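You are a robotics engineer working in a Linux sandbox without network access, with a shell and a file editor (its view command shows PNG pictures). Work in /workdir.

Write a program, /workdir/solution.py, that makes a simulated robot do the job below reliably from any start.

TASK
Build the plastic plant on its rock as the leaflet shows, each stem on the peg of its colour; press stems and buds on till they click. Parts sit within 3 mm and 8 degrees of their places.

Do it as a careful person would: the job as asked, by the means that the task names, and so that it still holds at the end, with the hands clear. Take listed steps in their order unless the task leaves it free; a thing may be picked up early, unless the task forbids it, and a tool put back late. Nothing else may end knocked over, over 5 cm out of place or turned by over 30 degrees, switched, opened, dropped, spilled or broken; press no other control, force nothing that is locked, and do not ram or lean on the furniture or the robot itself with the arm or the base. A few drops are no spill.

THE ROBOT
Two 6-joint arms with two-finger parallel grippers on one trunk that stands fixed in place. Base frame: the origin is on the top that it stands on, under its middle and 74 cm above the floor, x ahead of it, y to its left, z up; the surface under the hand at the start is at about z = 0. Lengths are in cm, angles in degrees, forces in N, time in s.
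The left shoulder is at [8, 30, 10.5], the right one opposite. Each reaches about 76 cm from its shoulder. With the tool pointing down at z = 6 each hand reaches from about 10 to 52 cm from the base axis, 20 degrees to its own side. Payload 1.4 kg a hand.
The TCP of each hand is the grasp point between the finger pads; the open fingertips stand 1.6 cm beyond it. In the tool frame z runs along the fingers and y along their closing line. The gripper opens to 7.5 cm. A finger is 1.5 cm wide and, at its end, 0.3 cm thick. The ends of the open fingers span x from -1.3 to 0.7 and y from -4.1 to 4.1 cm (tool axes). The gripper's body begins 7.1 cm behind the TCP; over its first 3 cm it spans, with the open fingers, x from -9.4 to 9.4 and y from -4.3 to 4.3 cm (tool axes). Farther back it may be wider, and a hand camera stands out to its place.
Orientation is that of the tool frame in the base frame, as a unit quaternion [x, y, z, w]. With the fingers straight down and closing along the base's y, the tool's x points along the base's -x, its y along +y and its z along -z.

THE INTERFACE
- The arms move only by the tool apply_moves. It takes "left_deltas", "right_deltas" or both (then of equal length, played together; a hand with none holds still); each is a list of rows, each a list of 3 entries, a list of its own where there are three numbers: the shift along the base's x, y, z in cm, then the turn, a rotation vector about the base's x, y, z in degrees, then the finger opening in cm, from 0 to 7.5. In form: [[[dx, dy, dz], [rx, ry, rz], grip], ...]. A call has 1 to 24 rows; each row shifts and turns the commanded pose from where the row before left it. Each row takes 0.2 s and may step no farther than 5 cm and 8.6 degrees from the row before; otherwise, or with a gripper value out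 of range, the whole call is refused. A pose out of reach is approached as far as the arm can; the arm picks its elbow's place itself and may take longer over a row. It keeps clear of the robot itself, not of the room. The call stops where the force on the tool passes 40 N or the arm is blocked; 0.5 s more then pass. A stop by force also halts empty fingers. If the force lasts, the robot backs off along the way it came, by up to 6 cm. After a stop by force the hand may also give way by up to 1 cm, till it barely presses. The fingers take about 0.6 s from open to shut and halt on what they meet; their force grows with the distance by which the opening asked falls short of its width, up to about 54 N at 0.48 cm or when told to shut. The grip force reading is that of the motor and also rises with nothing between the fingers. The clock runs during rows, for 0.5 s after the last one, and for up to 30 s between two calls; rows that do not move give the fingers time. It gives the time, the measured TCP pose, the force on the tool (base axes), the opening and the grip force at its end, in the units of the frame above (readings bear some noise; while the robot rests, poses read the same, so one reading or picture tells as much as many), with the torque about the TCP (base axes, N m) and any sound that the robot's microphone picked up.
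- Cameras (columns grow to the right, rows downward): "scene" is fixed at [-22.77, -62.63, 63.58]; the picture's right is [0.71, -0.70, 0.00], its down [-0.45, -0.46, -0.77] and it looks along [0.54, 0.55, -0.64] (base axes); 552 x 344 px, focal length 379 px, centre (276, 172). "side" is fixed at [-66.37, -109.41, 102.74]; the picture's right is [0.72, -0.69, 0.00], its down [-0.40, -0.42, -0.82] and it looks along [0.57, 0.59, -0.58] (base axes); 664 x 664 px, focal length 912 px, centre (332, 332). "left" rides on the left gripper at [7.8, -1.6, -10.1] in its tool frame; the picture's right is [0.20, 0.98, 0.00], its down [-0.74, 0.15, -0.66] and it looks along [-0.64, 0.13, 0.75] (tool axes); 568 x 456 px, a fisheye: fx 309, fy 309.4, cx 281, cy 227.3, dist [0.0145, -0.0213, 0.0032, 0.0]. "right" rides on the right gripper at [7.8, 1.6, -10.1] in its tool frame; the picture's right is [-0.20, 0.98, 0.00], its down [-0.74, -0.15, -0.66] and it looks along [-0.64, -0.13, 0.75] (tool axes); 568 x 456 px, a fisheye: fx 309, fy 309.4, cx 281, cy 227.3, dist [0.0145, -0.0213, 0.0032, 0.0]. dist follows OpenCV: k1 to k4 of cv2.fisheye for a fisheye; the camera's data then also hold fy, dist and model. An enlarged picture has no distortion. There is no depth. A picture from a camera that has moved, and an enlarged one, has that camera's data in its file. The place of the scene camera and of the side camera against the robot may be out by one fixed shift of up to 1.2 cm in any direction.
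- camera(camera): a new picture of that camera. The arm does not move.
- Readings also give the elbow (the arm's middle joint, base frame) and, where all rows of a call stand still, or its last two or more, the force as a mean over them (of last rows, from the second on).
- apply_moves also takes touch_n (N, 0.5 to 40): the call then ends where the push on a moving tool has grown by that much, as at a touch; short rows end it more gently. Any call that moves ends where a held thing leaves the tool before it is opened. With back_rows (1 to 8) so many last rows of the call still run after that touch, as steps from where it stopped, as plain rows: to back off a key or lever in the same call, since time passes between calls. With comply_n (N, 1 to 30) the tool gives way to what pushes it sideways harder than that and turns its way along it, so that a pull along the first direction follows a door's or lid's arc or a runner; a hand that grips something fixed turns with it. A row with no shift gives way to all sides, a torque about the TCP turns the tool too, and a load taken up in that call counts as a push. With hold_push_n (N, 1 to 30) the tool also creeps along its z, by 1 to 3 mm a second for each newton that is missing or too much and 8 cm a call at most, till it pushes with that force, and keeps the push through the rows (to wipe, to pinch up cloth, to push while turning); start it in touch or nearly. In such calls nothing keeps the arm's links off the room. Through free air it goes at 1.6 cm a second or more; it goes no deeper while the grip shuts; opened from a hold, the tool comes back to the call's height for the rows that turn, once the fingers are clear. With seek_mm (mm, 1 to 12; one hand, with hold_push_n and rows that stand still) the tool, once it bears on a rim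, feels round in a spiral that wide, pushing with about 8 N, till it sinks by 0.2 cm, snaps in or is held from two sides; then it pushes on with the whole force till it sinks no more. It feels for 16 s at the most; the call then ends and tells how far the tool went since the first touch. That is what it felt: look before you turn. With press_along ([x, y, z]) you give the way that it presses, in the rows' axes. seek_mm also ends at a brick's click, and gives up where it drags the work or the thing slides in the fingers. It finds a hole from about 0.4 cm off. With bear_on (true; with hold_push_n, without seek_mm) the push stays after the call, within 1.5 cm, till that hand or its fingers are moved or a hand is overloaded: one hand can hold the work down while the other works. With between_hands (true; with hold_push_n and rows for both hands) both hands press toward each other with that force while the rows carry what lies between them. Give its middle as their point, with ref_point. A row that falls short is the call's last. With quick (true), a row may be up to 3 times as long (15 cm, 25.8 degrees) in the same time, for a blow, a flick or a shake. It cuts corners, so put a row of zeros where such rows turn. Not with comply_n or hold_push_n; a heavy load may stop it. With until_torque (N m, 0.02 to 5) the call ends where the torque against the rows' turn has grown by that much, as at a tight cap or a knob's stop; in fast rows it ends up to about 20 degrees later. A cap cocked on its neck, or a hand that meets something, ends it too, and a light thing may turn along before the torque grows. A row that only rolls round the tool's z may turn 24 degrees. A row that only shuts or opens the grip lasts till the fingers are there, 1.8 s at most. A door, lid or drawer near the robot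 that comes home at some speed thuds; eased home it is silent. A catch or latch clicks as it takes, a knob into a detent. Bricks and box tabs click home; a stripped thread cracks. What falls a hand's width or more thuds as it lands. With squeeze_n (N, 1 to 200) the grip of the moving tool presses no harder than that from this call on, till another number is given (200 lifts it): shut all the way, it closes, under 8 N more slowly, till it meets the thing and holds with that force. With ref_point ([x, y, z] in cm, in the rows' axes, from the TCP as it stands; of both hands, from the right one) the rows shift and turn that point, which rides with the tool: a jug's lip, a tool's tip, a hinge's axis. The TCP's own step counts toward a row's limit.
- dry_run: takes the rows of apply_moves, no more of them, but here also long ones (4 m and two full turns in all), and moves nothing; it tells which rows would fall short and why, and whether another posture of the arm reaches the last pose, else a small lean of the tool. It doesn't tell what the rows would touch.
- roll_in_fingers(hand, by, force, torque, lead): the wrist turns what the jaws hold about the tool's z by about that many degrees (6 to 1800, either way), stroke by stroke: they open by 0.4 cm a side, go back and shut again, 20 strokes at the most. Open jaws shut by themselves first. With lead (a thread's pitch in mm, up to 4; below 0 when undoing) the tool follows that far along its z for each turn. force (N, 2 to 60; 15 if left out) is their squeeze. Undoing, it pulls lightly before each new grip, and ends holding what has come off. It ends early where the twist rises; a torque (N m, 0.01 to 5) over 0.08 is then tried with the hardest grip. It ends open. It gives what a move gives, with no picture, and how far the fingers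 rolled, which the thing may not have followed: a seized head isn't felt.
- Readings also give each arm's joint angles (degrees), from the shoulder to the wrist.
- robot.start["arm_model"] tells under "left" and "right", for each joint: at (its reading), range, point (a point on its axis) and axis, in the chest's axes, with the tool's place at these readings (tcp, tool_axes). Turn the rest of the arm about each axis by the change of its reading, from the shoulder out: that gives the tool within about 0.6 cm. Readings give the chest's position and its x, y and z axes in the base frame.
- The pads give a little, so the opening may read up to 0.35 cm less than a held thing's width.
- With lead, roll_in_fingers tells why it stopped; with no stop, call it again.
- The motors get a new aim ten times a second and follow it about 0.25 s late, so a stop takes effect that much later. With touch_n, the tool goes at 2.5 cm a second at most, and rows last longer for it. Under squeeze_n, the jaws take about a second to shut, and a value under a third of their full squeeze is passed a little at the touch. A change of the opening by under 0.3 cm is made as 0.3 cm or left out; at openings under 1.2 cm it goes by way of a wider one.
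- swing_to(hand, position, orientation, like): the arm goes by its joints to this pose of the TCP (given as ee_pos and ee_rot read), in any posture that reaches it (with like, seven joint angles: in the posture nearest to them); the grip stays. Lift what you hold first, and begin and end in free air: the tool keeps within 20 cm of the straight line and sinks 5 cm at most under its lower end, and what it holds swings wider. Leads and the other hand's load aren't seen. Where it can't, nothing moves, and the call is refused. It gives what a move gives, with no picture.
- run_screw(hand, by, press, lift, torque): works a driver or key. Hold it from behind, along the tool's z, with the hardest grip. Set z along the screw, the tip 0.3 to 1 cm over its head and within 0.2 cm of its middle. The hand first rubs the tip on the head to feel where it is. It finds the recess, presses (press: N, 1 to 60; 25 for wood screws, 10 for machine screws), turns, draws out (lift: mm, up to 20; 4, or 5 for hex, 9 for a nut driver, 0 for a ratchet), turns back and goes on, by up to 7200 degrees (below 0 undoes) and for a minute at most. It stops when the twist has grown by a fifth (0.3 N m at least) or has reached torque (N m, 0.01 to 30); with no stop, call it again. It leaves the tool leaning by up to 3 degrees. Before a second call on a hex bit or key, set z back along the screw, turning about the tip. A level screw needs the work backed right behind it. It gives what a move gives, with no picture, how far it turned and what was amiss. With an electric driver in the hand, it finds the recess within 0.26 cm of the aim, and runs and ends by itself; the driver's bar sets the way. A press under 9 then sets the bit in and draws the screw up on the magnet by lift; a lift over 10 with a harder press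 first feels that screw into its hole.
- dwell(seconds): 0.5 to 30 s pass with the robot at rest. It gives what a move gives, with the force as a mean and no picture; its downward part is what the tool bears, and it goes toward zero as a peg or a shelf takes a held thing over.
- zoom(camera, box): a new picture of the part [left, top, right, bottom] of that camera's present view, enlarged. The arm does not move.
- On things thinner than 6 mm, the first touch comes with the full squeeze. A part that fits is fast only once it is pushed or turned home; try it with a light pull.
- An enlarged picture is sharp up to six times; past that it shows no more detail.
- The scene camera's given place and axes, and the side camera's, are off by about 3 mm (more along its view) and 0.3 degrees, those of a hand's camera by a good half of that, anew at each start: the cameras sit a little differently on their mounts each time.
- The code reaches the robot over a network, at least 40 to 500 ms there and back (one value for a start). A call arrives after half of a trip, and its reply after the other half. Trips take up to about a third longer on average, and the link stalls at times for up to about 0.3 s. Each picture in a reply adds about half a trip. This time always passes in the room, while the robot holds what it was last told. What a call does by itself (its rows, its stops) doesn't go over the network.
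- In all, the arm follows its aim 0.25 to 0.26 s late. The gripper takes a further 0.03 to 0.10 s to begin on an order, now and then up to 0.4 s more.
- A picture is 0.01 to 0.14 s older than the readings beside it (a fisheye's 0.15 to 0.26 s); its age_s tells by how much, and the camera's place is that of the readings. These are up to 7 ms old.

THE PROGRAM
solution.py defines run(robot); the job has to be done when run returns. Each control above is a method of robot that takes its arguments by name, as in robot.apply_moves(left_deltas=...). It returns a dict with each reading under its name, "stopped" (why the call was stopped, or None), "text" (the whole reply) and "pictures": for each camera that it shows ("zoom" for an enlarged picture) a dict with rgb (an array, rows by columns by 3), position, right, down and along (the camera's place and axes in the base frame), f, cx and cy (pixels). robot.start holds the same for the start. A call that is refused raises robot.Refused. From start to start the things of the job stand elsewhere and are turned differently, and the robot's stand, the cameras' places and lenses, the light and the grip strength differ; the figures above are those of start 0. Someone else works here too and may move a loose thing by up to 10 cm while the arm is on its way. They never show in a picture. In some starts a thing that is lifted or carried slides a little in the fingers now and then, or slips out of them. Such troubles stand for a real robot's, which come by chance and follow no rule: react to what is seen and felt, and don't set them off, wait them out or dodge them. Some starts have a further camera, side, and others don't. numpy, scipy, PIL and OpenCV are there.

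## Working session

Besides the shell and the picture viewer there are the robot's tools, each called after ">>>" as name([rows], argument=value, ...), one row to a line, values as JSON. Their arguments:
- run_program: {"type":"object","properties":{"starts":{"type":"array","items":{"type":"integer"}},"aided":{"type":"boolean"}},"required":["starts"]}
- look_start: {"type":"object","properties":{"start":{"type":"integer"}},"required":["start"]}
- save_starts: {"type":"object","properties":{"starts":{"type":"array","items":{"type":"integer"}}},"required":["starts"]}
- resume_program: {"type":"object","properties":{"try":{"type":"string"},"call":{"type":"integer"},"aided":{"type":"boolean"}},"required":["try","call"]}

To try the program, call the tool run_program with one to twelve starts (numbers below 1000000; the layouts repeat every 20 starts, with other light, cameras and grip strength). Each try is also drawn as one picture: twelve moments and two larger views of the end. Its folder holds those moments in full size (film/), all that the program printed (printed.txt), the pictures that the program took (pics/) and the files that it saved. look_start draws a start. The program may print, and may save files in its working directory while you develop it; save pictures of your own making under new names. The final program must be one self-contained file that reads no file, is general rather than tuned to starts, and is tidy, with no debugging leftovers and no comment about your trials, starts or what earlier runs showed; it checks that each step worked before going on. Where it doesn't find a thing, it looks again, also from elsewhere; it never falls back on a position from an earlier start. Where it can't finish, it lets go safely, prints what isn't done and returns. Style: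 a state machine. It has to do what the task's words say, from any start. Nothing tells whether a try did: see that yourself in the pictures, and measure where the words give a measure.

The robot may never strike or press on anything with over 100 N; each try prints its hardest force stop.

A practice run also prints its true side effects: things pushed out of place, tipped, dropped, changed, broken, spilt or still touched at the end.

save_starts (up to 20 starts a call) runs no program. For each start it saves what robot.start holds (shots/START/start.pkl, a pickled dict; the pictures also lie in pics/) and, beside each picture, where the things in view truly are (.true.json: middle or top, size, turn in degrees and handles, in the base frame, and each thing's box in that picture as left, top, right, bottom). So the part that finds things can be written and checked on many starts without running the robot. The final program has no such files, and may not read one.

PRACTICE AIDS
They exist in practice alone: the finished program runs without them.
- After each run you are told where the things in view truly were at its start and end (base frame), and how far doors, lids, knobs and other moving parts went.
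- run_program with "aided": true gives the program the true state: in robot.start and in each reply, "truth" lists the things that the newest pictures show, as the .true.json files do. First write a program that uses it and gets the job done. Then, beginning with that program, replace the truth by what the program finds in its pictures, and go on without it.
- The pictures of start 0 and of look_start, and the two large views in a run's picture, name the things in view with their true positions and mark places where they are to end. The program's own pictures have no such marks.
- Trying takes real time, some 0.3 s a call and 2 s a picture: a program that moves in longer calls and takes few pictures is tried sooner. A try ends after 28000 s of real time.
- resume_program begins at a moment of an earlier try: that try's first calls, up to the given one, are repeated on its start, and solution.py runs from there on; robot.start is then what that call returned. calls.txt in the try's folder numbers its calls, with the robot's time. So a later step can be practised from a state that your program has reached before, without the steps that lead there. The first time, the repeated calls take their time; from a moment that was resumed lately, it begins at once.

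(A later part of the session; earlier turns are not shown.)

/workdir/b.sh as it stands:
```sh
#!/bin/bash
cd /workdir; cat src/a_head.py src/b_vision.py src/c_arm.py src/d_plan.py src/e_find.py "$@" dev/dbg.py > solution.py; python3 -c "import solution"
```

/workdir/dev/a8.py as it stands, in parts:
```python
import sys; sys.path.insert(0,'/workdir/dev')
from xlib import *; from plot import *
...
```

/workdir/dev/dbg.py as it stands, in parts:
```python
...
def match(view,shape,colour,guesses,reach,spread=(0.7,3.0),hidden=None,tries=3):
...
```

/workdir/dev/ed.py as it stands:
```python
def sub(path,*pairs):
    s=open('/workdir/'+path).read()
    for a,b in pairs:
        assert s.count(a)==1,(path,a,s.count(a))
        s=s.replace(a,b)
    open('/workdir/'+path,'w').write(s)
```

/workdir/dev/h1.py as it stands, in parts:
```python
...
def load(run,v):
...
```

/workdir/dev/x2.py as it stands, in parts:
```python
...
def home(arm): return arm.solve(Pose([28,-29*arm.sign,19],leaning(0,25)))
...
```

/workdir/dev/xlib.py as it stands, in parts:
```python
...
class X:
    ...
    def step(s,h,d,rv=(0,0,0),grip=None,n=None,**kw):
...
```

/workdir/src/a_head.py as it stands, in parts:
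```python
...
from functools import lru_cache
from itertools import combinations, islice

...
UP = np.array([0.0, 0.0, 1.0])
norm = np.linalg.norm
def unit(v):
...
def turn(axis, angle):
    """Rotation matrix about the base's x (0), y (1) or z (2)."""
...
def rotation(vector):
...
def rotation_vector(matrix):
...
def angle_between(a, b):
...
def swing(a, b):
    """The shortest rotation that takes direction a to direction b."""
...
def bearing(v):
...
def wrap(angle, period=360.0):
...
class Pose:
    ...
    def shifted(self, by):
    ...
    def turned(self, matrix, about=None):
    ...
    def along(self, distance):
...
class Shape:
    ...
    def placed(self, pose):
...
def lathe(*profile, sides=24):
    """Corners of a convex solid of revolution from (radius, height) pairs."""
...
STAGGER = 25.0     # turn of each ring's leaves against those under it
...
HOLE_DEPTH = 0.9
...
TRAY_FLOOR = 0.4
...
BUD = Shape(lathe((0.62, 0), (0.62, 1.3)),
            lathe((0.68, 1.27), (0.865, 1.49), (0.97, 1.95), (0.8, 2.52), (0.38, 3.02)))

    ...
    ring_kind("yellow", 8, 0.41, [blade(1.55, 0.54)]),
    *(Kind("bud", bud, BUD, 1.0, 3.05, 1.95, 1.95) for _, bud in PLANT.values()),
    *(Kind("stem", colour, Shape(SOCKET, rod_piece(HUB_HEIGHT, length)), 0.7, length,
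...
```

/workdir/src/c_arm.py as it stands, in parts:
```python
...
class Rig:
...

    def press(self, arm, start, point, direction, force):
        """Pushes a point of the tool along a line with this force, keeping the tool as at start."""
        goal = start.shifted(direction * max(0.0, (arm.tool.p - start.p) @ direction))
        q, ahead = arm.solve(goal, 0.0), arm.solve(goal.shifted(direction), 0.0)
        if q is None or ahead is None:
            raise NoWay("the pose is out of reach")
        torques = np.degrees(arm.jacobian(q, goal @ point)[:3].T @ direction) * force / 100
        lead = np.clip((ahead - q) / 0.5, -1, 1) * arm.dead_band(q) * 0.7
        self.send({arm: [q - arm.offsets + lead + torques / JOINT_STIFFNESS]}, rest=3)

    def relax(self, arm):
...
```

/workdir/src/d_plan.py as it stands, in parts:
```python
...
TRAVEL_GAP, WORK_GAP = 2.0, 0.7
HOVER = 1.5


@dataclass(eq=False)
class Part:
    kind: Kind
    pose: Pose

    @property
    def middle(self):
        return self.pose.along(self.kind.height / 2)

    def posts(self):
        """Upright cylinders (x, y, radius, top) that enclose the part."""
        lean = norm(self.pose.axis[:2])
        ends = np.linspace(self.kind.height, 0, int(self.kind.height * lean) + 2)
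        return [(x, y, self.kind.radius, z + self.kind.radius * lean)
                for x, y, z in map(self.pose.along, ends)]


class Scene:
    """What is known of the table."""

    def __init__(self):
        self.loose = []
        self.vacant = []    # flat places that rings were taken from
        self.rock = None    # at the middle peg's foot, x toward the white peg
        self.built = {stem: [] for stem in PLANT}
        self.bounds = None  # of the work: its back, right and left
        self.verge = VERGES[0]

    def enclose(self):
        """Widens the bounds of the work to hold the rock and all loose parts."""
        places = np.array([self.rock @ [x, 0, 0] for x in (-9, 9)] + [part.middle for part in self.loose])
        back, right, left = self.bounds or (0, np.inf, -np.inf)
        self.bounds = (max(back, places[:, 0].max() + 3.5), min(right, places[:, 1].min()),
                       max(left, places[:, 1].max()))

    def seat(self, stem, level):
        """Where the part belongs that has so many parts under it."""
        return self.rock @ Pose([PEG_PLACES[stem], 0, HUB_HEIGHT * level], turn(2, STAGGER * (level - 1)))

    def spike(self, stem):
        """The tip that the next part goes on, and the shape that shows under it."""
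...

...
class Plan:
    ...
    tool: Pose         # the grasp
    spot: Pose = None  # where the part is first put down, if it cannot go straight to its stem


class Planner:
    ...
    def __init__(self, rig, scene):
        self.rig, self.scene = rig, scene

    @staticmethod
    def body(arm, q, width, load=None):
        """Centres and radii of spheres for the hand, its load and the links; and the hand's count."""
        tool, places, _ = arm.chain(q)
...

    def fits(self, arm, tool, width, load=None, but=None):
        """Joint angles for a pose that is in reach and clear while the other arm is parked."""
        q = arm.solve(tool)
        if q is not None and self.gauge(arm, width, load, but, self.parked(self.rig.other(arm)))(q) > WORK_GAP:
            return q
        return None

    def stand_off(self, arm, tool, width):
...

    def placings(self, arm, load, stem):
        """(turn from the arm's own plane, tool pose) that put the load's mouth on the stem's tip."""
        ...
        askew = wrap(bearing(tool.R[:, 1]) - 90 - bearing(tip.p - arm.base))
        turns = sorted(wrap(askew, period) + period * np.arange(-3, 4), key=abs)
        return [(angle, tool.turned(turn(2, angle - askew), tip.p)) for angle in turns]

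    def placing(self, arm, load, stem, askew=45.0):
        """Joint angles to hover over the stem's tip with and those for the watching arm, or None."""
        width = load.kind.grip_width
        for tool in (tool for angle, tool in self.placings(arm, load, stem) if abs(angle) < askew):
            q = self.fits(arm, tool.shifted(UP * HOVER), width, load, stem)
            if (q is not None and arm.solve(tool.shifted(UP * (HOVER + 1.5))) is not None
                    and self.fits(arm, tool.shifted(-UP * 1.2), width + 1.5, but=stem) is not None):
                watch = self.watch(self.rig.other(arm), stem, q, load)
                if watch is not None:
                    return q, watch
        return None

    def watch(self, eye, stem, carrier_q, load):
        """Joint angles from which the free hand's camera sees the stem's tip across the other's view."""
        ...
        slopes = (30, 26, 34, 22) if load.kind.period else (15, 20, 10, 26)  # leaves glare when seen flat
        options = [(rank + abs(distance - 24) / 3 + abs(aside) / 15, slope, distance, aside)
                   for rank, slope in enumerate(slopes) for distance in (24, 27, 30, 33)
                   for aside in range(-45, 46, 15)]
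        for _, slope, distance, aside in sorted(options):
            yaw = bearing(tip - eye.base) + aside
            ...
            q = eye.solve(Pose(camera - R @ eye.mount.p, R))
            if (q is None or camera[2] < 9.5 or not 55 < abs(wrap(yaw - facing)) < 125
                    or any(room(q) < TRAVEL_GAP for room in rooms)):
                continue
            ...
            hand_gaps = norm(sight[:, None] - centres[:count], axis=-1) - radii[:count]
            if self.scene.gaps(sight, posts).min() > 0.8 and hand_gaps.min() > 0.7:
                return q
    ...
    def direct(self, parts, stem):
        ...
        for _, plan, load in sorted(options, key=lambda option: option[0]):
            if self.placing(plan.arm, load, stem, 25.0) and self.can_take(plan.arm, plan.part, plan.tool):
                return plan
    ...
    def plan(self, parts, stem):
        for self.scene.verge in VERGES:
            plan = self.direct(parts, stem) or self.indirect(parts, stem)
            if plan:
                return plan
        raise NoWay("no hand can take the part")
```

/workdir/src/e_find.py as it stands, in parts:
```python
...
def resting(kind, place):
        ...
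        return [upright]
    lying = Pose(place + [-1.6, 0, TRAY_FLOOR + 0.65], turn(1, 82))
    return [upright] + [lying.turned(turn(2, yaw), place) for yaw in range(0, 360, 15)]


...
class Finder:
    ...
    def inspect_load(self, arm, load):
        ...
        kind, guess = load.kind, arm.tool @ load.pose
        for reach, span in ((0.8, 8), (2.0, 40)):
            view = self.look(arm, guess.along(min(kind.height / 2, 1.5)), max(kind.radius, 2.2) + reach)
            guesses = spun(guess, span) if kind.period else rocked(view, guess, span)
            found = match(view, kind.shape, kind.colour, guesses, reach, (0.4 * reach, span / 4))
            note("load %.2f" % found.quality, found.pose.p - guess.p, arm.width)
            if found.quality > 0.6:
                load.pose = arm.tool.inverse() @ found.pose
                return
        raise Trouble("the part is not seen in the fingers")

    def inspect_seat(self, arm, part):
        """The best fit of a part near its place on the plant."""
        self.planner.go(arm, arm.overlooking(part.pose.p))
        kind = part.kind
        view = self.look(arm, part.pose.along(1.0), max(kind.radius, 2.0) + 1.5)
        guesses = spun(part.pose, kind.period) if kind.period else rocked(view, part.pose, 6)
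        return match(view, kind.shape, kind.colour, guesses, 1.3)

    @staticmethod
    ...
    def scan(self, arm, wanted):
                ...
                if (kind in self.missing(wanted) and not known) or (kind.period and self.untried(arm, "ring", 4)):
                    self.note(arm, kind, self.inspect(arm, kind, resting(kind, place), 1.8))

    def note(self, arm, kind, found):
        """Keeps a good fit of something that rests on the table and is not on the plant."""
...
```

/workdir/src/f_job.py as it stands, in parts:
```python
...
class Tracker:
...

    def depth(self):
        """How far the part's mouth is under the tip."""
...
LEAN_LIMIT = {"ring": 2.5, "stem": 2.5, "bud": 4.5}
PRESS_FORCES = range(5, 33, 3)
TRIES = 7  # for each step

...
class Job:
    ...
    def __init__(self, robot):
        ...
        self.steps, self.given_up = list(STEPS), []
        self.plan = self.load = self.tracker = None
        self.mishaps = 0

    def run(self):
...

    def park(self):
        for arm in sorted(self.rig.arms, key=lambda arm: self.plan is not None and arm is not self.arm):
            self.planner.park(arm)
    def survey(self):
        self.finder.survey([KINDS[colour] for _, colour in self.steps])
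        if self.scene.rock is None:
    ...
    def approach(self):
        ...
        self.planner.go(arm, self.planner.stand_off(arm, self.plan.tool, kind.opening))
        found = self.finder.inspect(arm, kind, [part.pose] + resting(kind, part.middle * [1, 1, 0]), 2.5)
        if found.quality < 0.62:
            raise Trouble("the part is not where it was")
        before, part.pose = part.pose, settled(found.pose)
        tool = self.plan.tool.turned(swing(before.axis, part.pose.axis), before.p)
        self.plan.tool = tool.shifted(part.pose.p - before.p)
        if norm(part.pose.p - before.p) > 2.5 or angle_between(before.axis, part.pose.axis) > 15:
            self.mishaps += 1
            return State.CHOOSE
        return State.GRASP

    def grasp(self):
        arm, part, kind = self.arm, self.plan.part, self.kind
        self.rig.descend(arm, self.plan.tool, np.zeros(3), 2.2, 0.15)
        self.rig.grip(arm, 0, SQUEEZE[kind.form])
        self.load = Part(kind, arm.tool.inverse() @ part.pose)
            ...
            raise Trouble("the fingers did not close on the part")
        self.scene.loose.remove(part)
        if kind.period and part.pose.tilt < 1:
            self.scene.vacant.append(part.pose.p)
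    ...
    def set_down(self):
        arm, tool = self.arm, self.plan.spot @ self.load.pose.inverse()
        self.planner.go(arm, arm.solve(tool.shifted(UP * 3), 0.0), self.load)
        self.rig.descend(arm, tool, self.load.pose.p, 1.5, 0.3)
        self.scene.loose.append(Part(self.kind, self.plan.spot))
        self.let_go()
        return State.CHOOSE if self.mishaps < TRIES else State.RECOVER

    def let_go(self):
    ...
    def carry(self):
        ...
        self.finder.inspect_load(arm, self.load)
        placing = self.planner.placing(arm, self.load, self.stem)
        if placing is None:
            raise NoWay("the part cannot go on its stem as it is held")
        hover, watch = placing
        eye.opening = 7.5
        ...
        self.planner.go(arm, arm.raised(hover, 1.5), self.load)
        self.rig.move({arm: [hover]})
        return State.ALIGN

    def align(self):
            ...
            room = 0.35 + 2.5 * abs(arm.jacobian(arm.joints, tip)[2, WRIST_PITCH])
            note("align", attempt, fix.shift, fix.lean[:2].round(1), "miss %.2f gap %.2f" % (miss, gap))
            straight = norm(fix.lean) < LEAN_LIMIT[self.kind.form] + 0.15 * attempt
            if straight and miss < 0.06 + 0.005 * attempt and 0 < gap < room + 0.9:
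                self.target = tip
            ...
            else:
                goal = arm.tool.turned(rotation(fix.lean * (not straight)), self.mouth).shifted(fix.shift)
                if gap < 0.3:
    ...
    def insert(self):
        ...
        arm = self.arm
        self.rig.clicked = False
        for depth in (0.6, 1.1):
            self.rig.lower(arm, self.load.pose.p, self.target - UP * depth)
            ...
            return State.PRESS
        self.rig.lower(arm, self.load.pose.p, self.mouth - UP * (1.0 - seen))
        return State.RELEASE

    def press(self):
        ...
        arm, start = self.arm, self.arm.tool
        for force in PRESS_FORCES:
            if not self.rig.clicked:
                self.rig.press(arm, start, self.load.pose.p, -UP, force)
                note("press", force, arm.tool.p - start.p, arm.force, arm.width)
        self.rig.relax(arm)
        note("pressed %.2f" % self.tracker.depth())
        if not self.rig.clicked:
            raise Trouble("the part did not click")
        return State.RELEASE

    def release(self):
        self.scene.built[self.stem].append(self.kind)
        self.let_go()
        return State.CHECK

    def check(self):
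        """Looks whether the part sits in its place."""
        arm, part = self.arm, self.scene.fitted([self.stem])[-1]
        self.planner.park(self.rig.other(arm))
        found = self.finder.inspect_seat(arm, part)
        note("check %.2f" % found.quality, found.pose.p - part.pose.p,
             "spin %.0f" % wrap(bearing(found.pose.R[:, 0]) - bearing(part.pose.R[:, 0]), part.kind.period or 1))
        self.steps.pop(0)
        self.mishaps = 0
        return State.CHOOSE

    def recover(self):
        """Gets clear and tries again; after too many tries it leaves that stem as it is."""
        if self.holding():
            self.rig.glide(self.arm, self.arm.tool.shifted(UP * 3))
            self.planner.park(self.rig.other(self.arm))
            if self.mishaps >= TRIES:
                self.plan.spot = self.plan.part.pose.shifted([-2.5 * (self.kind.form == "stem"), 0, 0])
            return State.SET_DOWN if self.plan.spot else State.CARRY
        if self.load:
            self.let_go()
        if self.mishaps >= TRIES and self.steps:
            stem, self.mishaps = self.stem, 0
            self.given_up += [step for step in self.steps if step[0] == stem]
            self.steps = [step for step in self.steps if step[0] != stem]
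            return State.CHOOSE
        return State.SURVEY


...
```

```bash
cd /workdir/dev; cp -r ../src ../tmp/src024; python3 - <<'E'
from ed import sub
sub('src/a_head.py',
("from itertools import combinations, islice","from itertools import combinations, islice, product"),
("lathe((0.68, 1.27), (0.865, 1.49), (0.97, 1.95), (0.8, 2.52), (0.38, 3.02)))","lathe((0.68, 1.27), (0.85, 1.49), (0.95, 1.95), (0.79, 2.52), (0.38, 3.02)))"),
('Kind("bud", bud, BUD, 1.0, 3.05, 1.95, 1.95)','Kind("bud", bud, BUD, 1.0, 3.05, 1.95, 1.85)'),
)
sub('src/c_arm.py',
('''    def press(self, arm, start, point, direction, force):
        """Pushes a point of the tool along a line with this force, keeping the tool as at start."""
        goal = start.shifted(direction * max(0.0, (arm.tool.p - start.p) @ direction))
        q, ahead = arm.solve(goal, 0.0), arm.solve(goal.shifted(direction), 0.0)
        if q is None or ahead is None:
            raise NoWay("the pose is out of reach")
        torques = np.degrees(arm.jacobian(q, goal @ point)[:3].T @ direction) * force / 100
        lead = np.clip((ahead - q) / 0.5, -1, 1) * arm.dead_band(q) * 0.7
        self.send({arm: [q - arm.offsets + lead + torques / JOINT_STIFFNESS]}, rest=3)
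''','''    def press(self, arm, start, point, force, wiggle):
        """Pushes a point of the tool down with this force, keeping the tool as at start.

        wiggle: how far the wrist circles meanwhile, to free a part that is wedged.
        """
        goal = start.shifted(UP * min(0.0, arm.tool.p[2] - start.p[2]))
        q, ahead = arm.solve(goal, 0.0), arm.solve(goal.shifted(-UP), 0.0)
        if q is None or ahead is None:
            raise NoWay("the pose is out of reach")
        torques = -np.degrees(arm.jacobian(q, goal @ point)[2]) * force / 100
        lead = np.clip((ahead - q) / 0.5, -1, 1) * arm.dead_band(q) * 0.7
        aim = q - arm.offsets + lead + torques / JOINT_STIFFNESS
        circle = [aim + wiggle * np.r_[0, 0, 0, np.cos(a), np.sin(a), np.sin(a)]
                  for a in np.arange(8) * np.pi / 4] if wiggle else []
        self.send({arm: [aim, *circle, aim]}, rest=2)
'''))
sub('src/d_plan.py',
('''    def spike(self, stem):''','''    def due(self, stem, kind):
        """The next part, in its place."""
        return Part(kind, self.seat(stem, len(self.built[stem])))

    def spike(self, stem):'''),
('''    spot: Pose = None  # where the part is first put down, if it cannot go straight to its stem
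''','''    spot: Pose = None  # where the part is first put down, if it cannot go straight to its stem
    in_place: bool = False  # the part is on its stem already and only needs pressing
'''),
('''        self.rig, self.scene = rig, scene

    @staticmethod
    def body(''','''        self.rig, self.scene = rig, scene
        self.spare = 0.0  # room that a plan keeps for a part that sits askew in the fingers

    @staticmethod
    def body('''),
('''    def fits(self, arm, tool, width, load=None, but=None):
        """Joint angles for a pose that is in reach and clear while the other arm is parked."""
        q = arm.solve(tool)
        if q is not None and self.gauge(arm, width, load, but, self.parked(self.rig.other(arm)))(q) > WORK_GAP:
            return q
        return None
''','''    def fits(self, arm, tool, width, load=None, but=None, spare=0.0):
        """Joint angles for a pose that is in reach and clear while the other arm is parked."""
        q, other = arm.solve(tool, 3 + 12 * spare), self.parked(self.rig.other(arm))
        if q is not None and self.gauge(arm, width, load, but, other)(q) > WORK_GAP + spare:
            return q
        return None
'''),
('''    def placings(self, arm, load, stem):''','''    def placings(self, arm, load, stem, liking=0.0):'''),
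('''period * np.arange(-3, 4), key=abs)''','''period * np.arange(-3, 4), key=lambda a: abs(a - liking))'''),
('''    def placing(self, arm, load, stem, askew=45.0):
        """Joint angles to hover over the stem's tip with and those for the watching arm, or None."""
        width = load.kind.grip_width
        for tool in (tool for angle, tool in self.placings(arm, load, stem) if abs(angle) < askew):
            q = self.fits(arm, tool.shifted(UP * HOVER), width, load, stem)
            if (q is not None and arm.solve(tool.shifted(UP * (HOVER + 1.5))) is not None
                    and self.fits(arm, tool.shifted(-UP * 1.2), width + 1.5, but=stem) is not None):
                watch = self.watch(self.rig.other(arm), stem, q, load)
                if watch is not None:
                    return q, watch
        return None

    def watch(self, eye, stem, carrier_q, load):''','''    def placing(self, arm, load, stem, askew=45.0, spare=0.0, variant=0):
        """Joint angles to hover over the stem's tip with and those for the watching arm, or None.

        Each variant favours other lines of sight.
        """
        width = load.kind.grip_width
        for angle, tool in self.placings(arm, load, stem, (0, 0, 20, -20)[variant % 4]):
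            q = self.fits(arm, tool.shifted(UP * HOVER), width, load, stem, spare) if abs(angle) < askew else None
            if (q is not None and arm.solve(tool.shifted(UP * (HOVER + 1.5)), 1 + 12 * spare) is not None
                    and self.fits(arm, tool.shifted(-UP * 1.2), width + 1.5, but=stem) is not None):
                watch = self.watch(self.rig.other(arm), stem, q, load, spare, variant)
                if watch is not None:
                    return q, watch
        return None

    def watch(self, eye, stem, carrier_q, load, spare, variant):'''),
('''        options = [(rank + abs(distance - 24) / 3 + abs(aside) / 15, slope, distance, aside)
                   for rank, slope in enumerate(slopes) for distance in (24, 27, 30, 33)
                   for aside in range(-45, 46, 15)]
''','''        liking = (0, 30, -30)[variant % 3]
        options = [((rank + variant) % 4 + abs(distance - 24) / 3 + abs(aside - liking) / 15, slope, distance, aside)
                   for (rank, slope), distance, aside in product(enumerate(slopes), (24, 27, 30, 33), range(-45, 46, 15))]
'''),
('''not 55 < abs(wrap(yaw - facing)) < 125
                    or any(room(q) < TRAVEL_GAP for room in rooms)):''','''abs(abs(wrap(yaw - facing)) - 90) > 38 - 10 * spare
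                    or any(room(q) < TRAVEL_GAP + spare for room in rooms)):'''),
('''hand_gaps.min() > 0.7:''','''hand_gaps.min() > 0.7 + spare / 2:'''),
('''if self.placing(plan.arm, load, stem, 25.0) and self.can_take''','''if self.placing(plan.arm, load, stem, 25.0, self.spare) and self.can_take'''),
('''        for self.scene.verge in VERGES:
            plan = self.direct(parts, stem) or self.indirect(parts, stem)
            if plan:
                return plan
        raise NoWay("no hand can take the part")''','''        for self.scene.verge, self.spare in product(VERGES, SPARES):
            plan = self.direct(parts, stem) or self.indirect(parts, stem)
            if plan:
                return plan
        raise NoWay("no hand can take the part")

    def regrip(self, part):
        """A plan to take hold of a part that sits on its stem, to press it home."""
        for _, arm, tool in sorted(self.grasps(part), key=lambda option: option[0]):
            if self.can_take(arm, part, tool):
                return Plan(arm, part, tool, in_place=True)
        raise NoWay("no hand can press the part")

    def slide(self, arm, load, stem, most):
        """How far, up to most, the hand can take a ring down its stem."""
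        room = self.gauge(arm, load.kind.opening, but=stem)
        depth = 0.0
        for trial in np.linspace(0, most, 6)[1:]:
            q = arm.solve(arm.tool.shifted(-UP * trial))
            if q is None or room(q) < 1.2:
                break
            depth = trial
        return depth
'''),
('''HOVER = 1.5
''','''SPARES = (0.5, 0.0)
HOVER = 1.5
'''))
sub('src/e_find.py',
('''    lying = Pose(place + [-1.6, 0, TRAY_FLOOR + 0.65], turn(1, 82))
    return [upright] + [lying.turned(turn(2, yaw), place) for yaw in range(0, 360, 15)]
''','''    lying = [Pose(place + [-1.6, 0, TRAY_FLOOR + height], turn(1, tilt)) for height, tilt in ((0.65, 82), (1.4, 104))]
    return [upright] + [pose.turned(turn(2, yaw), place) for pose in lying for yaw in range(0, 360, 15)]
'''),
('''        for reach, span in ((0.8, 8), (2.0, 40)):
            view = self.look(arm, guess.along(min(kind.height / 2, 1.5)), max(kind.radius, 2.2) + reach)
            guesses = spun(guess, span) if kind.period else rocked(view, guess, span)
            found = match(view, kind.shape, kind.colour, guesses, reach, (0.4 * reach, span / 4))
            note("load %.2f" % found.quality, found.pose.p - guess.p, arm.width)
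            if found.quality > 0.6:
                load.pose = arm.tool.inverse() @ found.pose
                return
        raise Trouble("the part is not seen in the fingers")
''','''        view = self.look(arm, guess.along(min(kind.height / 2, 1.5)), max(kind.radius, 2.2) + 1.2)
        found = match(view, kind.shape, kind.colour, spun(guess, 8) if kind.period else rocked(view, guess, 8),
                      1.0, (0.4, 2.0))
        if found.quality < 0.72:
            grip = guess.along(kind.grip_height)
            swung = [guess.turned(rotation(arm.tool.R[:, 1] * angle), grip) for angle in range(-30, 31, 10)]
            guesses = [pose for start in swung
                       for pose in (spun(start, kind.period, 8.0) if kind.period else rocked(view, start, 12, 4.0))]
            again = match(view, kind.shape, kind.colour, guesses, 2.0, (0.7, 5.0), tries=5)
            found = again if again.quality > found.quality + 0.05 else found
        note("load %.2f" % found.quality, found.pose.p - guess.p, "turn %.0f" % norm(rotation_vector(found.pose.R @ guess.R.T)), arm.width)
        if found.quality < 0.55:
            raise Trouble("the part is not seen in the fingers")
        load.pose = arm.tool.inverse() @ found.pose
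'''),
('''    def inspect_seat(self, arm, part):
        """The best fit of a part near its place on the plant."""
        self.planner.go(arm, arm.overlooking(part.pose.p))
        kind = part.kind
        view = self.look(arm, part.pose.along(1.0), max(kind.radius, 2.0) + 1.5)
        guesses = spun(part.pose, kind.period) if kind.period else rocked(view, part.pose, 6)
        return match(view, kind.shape, kind.colour, guesses, 1.3)
''','''    def sees_in_place(self, part, first):
        """Whether the first arm, or else the other, sees the part in its place on the plant."""
        kind = part.kind
        for arm in (first, self.rig.other(first)):
            try:
                self.planner.park(self.rig.other(arm))
                self.planner.go(arm, arm.overlooking(part.pose.p))
            except NoWay:
                continue
            view = self.look(arm, part.pose.along(1.0), max(kind.radius, 2.0) + 1.5)
            guesses = spun(part.pose, 16) if kind.period else rocked(view, part.pose, 6)
            found = match(view, kind.shape, kind.colour, guesses, 1.5, tries=5)
            spin = wrap(bearing(found.pose.R[:, 0]) - bearing(part.pose.R[:, 0]), kind.period or 1)
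            note("check %.2f" % found.quality, found.pose.p - part.pose.p, "spin %.0f" % spin)
            if found.quality > 0.5 and abs(spin) < STAGGER / 2:
                return True
        return False
'''),
('''                    self.note(arm, kind, self.inspect(''','''                    self.keep(arm, kind, self.inspect('''),
('''    def note(self, arm, kind, found):''','''    def keep(self, arm, kind, found):'''),
)
E
python3 - <<'E'
import re
p='/workdir/src/f_job.py'
s=open(p).read()
a=s.index('@dataclass\nclass Fix:'); b=s.index('# ----',s.index('def depth'))
tracker='''@dataclass
class Fix:
    """What the cameras tell of a held part and the tip that it is to go on."""
    shift: np.ndarray  # from the part's mouth to the tip
    lean: np.ndarray   # the rotation vector that would make their axes agree
    spin: float = 0.0  # the turn that would set a ring's leaves right

    @property
    def twist(self):
        return self.lean + UP * self.spin


def triangulate(views, parts, tips):
    """Joins the fits in the carrier's and the watcher's pictures. Only differences within one
    picture count, so that the errors in the cameras' places drop out."""
    across = [unit(np.cross(tip.p - view.pose.p, tip.axis)) for view, tip in zip(views, tips)]
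    upward = unit(np.cross(across[1], tips[1].p - views[1].pose.p))
    apart = [tip.p - part.p for part, tip in zip(parts, tips)]
    shift = np.linalg.solve(across + [upward], [across[0] @ apart[0], across[1] @ apart[1], upward @ apart[1]])
    lean = np.linalg.solve([np.cross(part.axis, n) for part, n in zip(parts, across)] + [parts[0].axis],
                           [-np.degrees(n @ part.axis) for part, n in zip(parts, across)] + [0])
    return Fix(shift, lean)


class Tracker:
    """Follows a held part and its stem's tip in the cameras of the carrying and the watching hand."""

    def __init__(self, rig, scene, arm, load, stem):
        self.rig, self.arm, self.eye, self.load, self.stem = rig, arm, rig.other(arm), load, stem
        self.goal, self.spike = scene.spike(stem)
        self.collar = scene.fitted([stem])[-1] if load.kind.form == "bud" else None
        self.tip = self.own_tip = self.goal  # as the watcher sees it, and as the carrier does
        self.parallax = np.zeros(3)          # from the carrier's sight of a thing to the watcher's
        self.doubt = 1.8                     # of these, in cm

    def fit_tip(self, view, guess, reach):
        """The tip's pose in a picture. A short tip is looked for over the ring that it stands out of."""
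        if self.collar and reach > 0.4:
            kind, pose = self.collar.kind, self.collar.pose.shifted(guess.p - self.goal.p)
            ring = match(view, kind.shape, kind.colour, spun(pose, 16), reach)
            if ring.quality > 0.45:
                guess, reach = Pose(ring.pose.along(HUB_HEIGHT + HOLE_DEPTH)), 0.25
        found = match(view, self.spike, self.stem, rocked(view, guess, 3), reach, (0.2 + reach / 5, 1.5))
        if found.quality < (0.4 if reach < 0.5 else 0.55):
            raise Trouble("the %s stem's tip is not in sight" % self.stem)
        return found.pose

    def find_tip(self):
        self.tip = self.fit_tip(self.rig.look(self.eye, self.goal.p - UP, 5.0), self.goal, 2.5)
        self.parallax = self.tip.p - self.goal.p

    def fit_load(self, arm, reach):
        """A picture from one hand's camera with the held part covered, and the part's pose in it."""
        kind = self.load.kind
        guess = (self.arm.tool @ self.load.pose).shifted(self.parallax * (arm is self.eye))
        view = self.rig.look(arm, guess.p - UP * 0.5, max(kind.radius + 0.4, 2.6) + max(0, self.doubt - 0.8))
        jaws = fingers(self.arm.width).placed(self.load.pose.inverse())
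        span = 50 if kind.form == "bud" and reach > 1 else 6
        guesses = spun(guess, 8) if kind.period else rocked(view, guess, span, 1.5 + span // 20)
        found = match(view, kind.shape, kind.colour, guesses, reach, (0.2 + reach / 3, 1.5), jaws)
        if found.quality < 0.45:
            raise Trouble("the %s hand's camera does not see the part" % arm.side)
        view.cover(kind.shape, found.pose)
        view.cover(jaws, found.pose)
        return view, found.pose

    def fix(self):
        kind = self.load.kind
        own_view, own = self.fit_load(self.arm, 0.5)
        self.load.pose = self.arm.tool.inverse() @ own
        side_view, side = self.fit_load(self.eye, self.doubt)
        self.parallax = side.p - own.p
        if not kind.period:
            self.tip = self.fit_tip(side_view, self.tip, 0.4)
        own_tip = self.fit_tip(own_view, self.own_tip, self.doubt)
        fix = triangulate([own_view, side_view], [own, side], [own_tip, self.tip])
        if kind.period:
            fix.spin = wrap(bearing(self.goal.R[:, 0]) - bearing(own.R[:, 0]), kind.period)
        self.own_tip, self.doubt = Pose(own.p + fix.shift), 0.7
        return fix

    def adopt(self, fix):
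        """Takes the part's lean, which its own hand's camera hardly sees, from the watcher."""
        own = self.arm.tool @ self.load.pose
        own = own.turned(swing(own.axis, rotation(-fix.lean) @ UP), own.along(self.load.kind.grip_height))
        self.load.pose = self.arm.tool.inverse() @ own

    def depth(self):
        """How far the part's mouth is under the tip."""
        view, side = self.fit_load(self.eye, 1.0)
        seen = view.project(np.array([side.p, self.tip.p, self.tip.p - UP]))
        down = seen[2] - seen[1]
        return (seen[0] - seen[1]) @ down / (down @ down)


'''
open(p,'w').write(s[:a]+tracker+s[b:])
E
python3 - <<'E'
import sys; sys.path.insert(0,'/workdir/dev')
from ed import sub
sub('src/f_job.py',
('''PRESS_FORCES = range(5, 33, 3)
''','''SPIN_LIMIT = 2.5
LONGEST_SLIDE, LAST_SLIDE = 6.5, 3.5  # of a ring down its stem: in the fingers, and by itself
'''),
('''        self.plan = self.load = self.tracker = None
        self.mishaps = 0
''','''        self.plan = self.load = self.tracker = self.target = None
        self.over_stem = False  # whether the part may have got on its stem
        self.mishaps = 0
'''),
('''    def park(self):
        for arm in sorted(''','''    def wanted(self):
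        return [KINDS[colour] for _, colour in self.steps]

    def park(self):
        for arm in sorted('''),
('''self.finder.survey([KINDS[colour] for _, colour in self.steps])''','''self.finder.survey(self.wanted())'''),
('''        found = self.finder.inspect(arm, kind, [part.pose] + resting(kind, part.middle * [1, 1, 0]), 2.5)
        if found.quality < 0.62:
            raise Trouble("the part is not where it was")
''','''        others = [] if self.plan.in_place else resting(kind, part.middle * [1, 1, 0])
        found = self.finder.inspect(arm, kind, [part.pose] + others, 2.5)
        if found.quality < 0.62:
            raise Trouble("the part is not where it was")
'''),
('''        if norm(part.pose.p - before.p) > 2.5 or angle_between(before.axis, part.pose.axis) > 15:
            self.mishaps += 1
            return State.CHOOSE
        return State.GRASP
''','''        moved = norm(part.pose.p - before.p) > 2.5 or angle_between(before.axis, part.pose.axis) > 12
        if moved and not self.plan.in_place:
            self.mishaps += 1
            return State.CHOOSE
        return State.GRASP
'''),
('''        self.rig.descend(arm, self.plan.tool, np.zeros(3), 2.2, 0.15)
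''','''        to_floor = 0.7 * (part.pose.tilt > 45)
        self.rig.descend(arm, self.plan.tool, np.zeros(3), 2.2, 0.15, -to_floor)
'''),
('''        self.scene.loose.remove(part)
''','''        if self.plan.in_place:
            return State.PRESS
        self.scene.loose.remove(part)
'''),
('''        arm, tool = self.arm, self.plan.spot @ self.load.pose.inverse()
        self.planner.go(arm, arm.solve(tool.shifted(UP * 3), 0.0), self.load)
        self.rig.descend(arm, tool, self.load.pose.p, 1.5, 0.3)
        self.scene.loose.append(Part(self.kind, self.plan.spot))
        self.let_go()
        return State.CHOOSE if self.mishaps < TRIES else State.RECOVER
''','''        """Puts the part on the table: at the planned spot, or else wherever it can go."""
        arm, part = self.arm, self.plan.part
        self.planner.park(self.rig.other(arm))
        for spot in filter(None, [self.plan.spot, *self.planner.set_downs(arm, part, self.load), part.pose]):
            tool = spot @ self.load.pose.inverse() if spot is not part.pose else self.plan.tool
            try:
                self.planner.go(arm, arm.solve(tool.shifted(UP * 3), 0.0), self.load)
                self.rig.descend(arm, tool, self.load.pose.p, 1.5, 0.3, -0.4)
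            except NoWay:
                continue
            self.scene.loose.append(Part(self.kind, spot))
            self.let_go()
            return State.CHOOSE if self.mishaps < TRIES else State.RECOVER
        raise NoWay("the part cannot be put down")
'''),
('''        placing = self.planner.placing(arm, self.load, self.stem)
        if placing is None:
            raise NoWay("the part cannot go on its stem as it is held")
''','''        placing = self.planner.placing(arm, self.load, self.stem, variant=self.mishaps)
        if placing is None:
            self.mishaps += 1
            note("!! cannot go on as held")
            return State.SET_DOWN
'''),
('''        self.rig.move({arm: [hover]})
        return State.ALIGN
''','''        self.rig.move({arm: [arm.raised(hover, 0.7 * (self.kind.form == "bud"))]})
        return State.ALIGN
'''),
('''fix.lean[:2].round(1), "miss''','''fix.twist.round(1), "miss'''),
('''            straight = norm(fix.lean) < LEAN_LIMIT[self.kind.form] + 0.15 * attempt
''','''            if norm(fix.twist) > 10:
                self.tracker.adopt(fix)
                raise Trouble("the part sits askew in the fingers")
            straight = max(norm(fix.lean) - LEAN_LIMIT[self.kind.form], abs(fix.spin) - SPIN_LIMIT) < 0.15 * attempt
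'''),
('''rotation(fix.lean * (not straight))''','''rotation(fix.twist * (not straight))'''),
('''        self.rig.clicked = False
        for depth''','''        self.over_stem = True
        for depth'''),
('''        self.rig.lower(arm, self.load.pose.p, self.mouth - UP * (1.0 - seen))
        return State.RELEASE
''','''        rest = self.tracker.goal.p[2] - self.scene.due(self.stem, self.kind).pose.p[2] - seen
        further = self.planner.slide(arm, self.load, self.stem, min(rest - LAST_SLIDE, LONGEST_SLIDE))
        if further > 1.5:
            self.rig.glide(arm, arm.tool.shifted(-UP * further))
            note("slid %.1f" % further, arm.force)
            self.rig.relax(arm)
        else:
            self.rig.lower(arm, self.load.pose.p, self.mouth - UP * (1.0 - seen))
        return State.RELEASE
'''),
('''        for force in PRESS_FORCES:
            if not self.rig.clicked:
                self.rig.press(arm, start, self.load.pose.p, -UP, force)
                note("press", force, arm.tool.p - start.p, arm.force, arm.width)
        self.rig.relax(arm)
        note("pressed %.2f" % self.tracker.depth())
        if not self.rig.clicked:
            raise Trouble("the part did not click")
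        return State.RELEASE

    def release(self):
        self.scene.built[self.stem].append(self.kind)
        self.let_go()
        return State.CHECK

    def check(self):
        """Looks whether the part sits in its place."""
        arm, part = self.arm, self.scene.fitted([self.stem])[-1]
        self.planner.park(self.rig.other(arm))
        found = self.finder.inspect_seat(arm, part)
        note("check %.2f" % found.quality, found.pose.p - part.pose.p,
             "spin %.0f" % wrap(bearing(found.pose.R[:, 0]) - bearing(part.pose.R[:, 0]), part.kind.period or 1))
        self.steps.pop(0)
        self.mishaps = 0
        return State.CHOOSE
''','''        pitch = angle_between(start.axis, -UP)
        most = min(20 + 6 * self.mishaps, 32) if pitch < 45 else 11 if pitch < 63 else 0
        for force in range(5, most + 1, 3):
            if not self.rig.clicked:
                self.rig.press(arm, start, self.load.pose.p, force, 2.0 * (force > 12))
                note("press", force, arm.tool.p - start.p, arm.force, arm.width)
        self.rig.relax(arm)
        return State.RELEASE

    def release(self):
        self.let_go()
        return State.CHECK

    def check(self):
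        """Makes sure that the part sits in its place and, unless it is a ring, has clicked."""
        part = self.scene.due(self.stem, self.kind)
        self.scene.built[self.stem].append(self.kind)
        there = self.finder.sees_in_place(part, self.arm) or self.rig.clicked
        if not there:
            self.finder.survey(self.wanted())
        self.scene.built[self.stem].pop()
        if not there and self.kind not in self.finder.missing(self.wanted()):
            self.over_stem = False
            self.mishaps += 1
            note("!! not on its stem")
            return State.CHOOSE
        if self.kind.form != "ring" and not self.rig.clicked:
            self.mishaps += 1
            note("!! no click")
            if self.mishaps >= TRIES:
                return State.RECOVER
            self.plan = self.planner.regrip(part)
            return State.APPROACH
        self.scene.built[self.stem].append(self.kind)
        self.next_step(self.steps[1:])
        return State.CHOOSE

    def next_step(self, steps):
        self.steps, self.mishaps = steps, 0
        self.over_stem = self.rig.clicked = False
'''),
('''        if self.holding():
            self.rig.glide(self.arm, self.arm.tool.shifted(UP * 3))
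            self.planner.park(self.rig.other(self.arm))
            if self.mishaps >= TRIES:
                self.plan.spot = self.plan.part.pose.shifted([-2.5 * (self.kind.form == "stem"), 0, 0])
            return State.SET_DOWN if self.plan.spot else State.CARRY
        if self.load:
            self.let_go()
        if self.mishaps >= TRIES and self.steps:
            stem, self.mishaps = self.stem, 0
            self.given_up += [step for step in self.steps if step[0] == stem]
            self.steps = [step for step in self.steps if step[0] != stem]
            return State.CHOOSE
        return State.SURVEY
''','''        if self.holding() and not self.over_stem:
            self.rig.glide(self.arm, self.arm.tool.shifted(UP * 3))
            self.planner.park(self.rig.other(self.arm))
            return State.SET_DOWN if self.plan.spot or self.mishaps >= TRIES else State.CARRY
        if self.load:
            self.let_go()
        if self.mishaps >= TRIES and self.steps and not self.rig.clicked:
            stem = self.stem
            self.given_up += [step for step in self.steps if step[0] == stem]
            self.next_step([step for step in self.steps if step[0] != stem])
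            return State.CHOOSE
        return State.CHECK if self.over_stem else State.SURVEY
'''),
)
E
cd /workdir; sed -n '/def insert/,/def press/p' src/f_job.py
```

```text
    def insert(self):
        """Lowers the part onto the tip and sees that it has gone over it."""
        arm = self.arm
        self.over_stem = True
        for depth in (0.6, 1.1):
            self.rig.lower(arm, self.load.pose.p, self.target - UP * depth)
            seen = self.tracker.depth()
            note("insert", depth, "%.2f" % seen, arm.force)
            if seen > 0.22:
                break
        else:
            self.rig.nod(arm, arm.raised(arm.joints, 1.0))
            self.mishaps += 1
            note("!! rests on the tip")
            return State.ALIGN if self.mishaps < TRIES else State.RECOVER
        if self.kind.form != "ring":
            return State.PRESS
        rest = self.tracker.goal.p[2] - self.scene.due(self.stem, self.kind).pose.p[2] - seen
        further = self.planner.slide(arm, self.load, self.stem, min(rest - LAST_SLIDE, LONGEST_SLIDE))
        if further > 1.5:
            self.rig.glide(arm, arm.tool.shifted(-UP * further))
            note("slid %.1f" % further, arm.force)
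            self.rig.relax(arm)
        else:
            self.rig.lower(arm, self.load.pose.p, self.mouth - UP * (1.0 - seen))
        return State.RELEASE

    def press(self):
```

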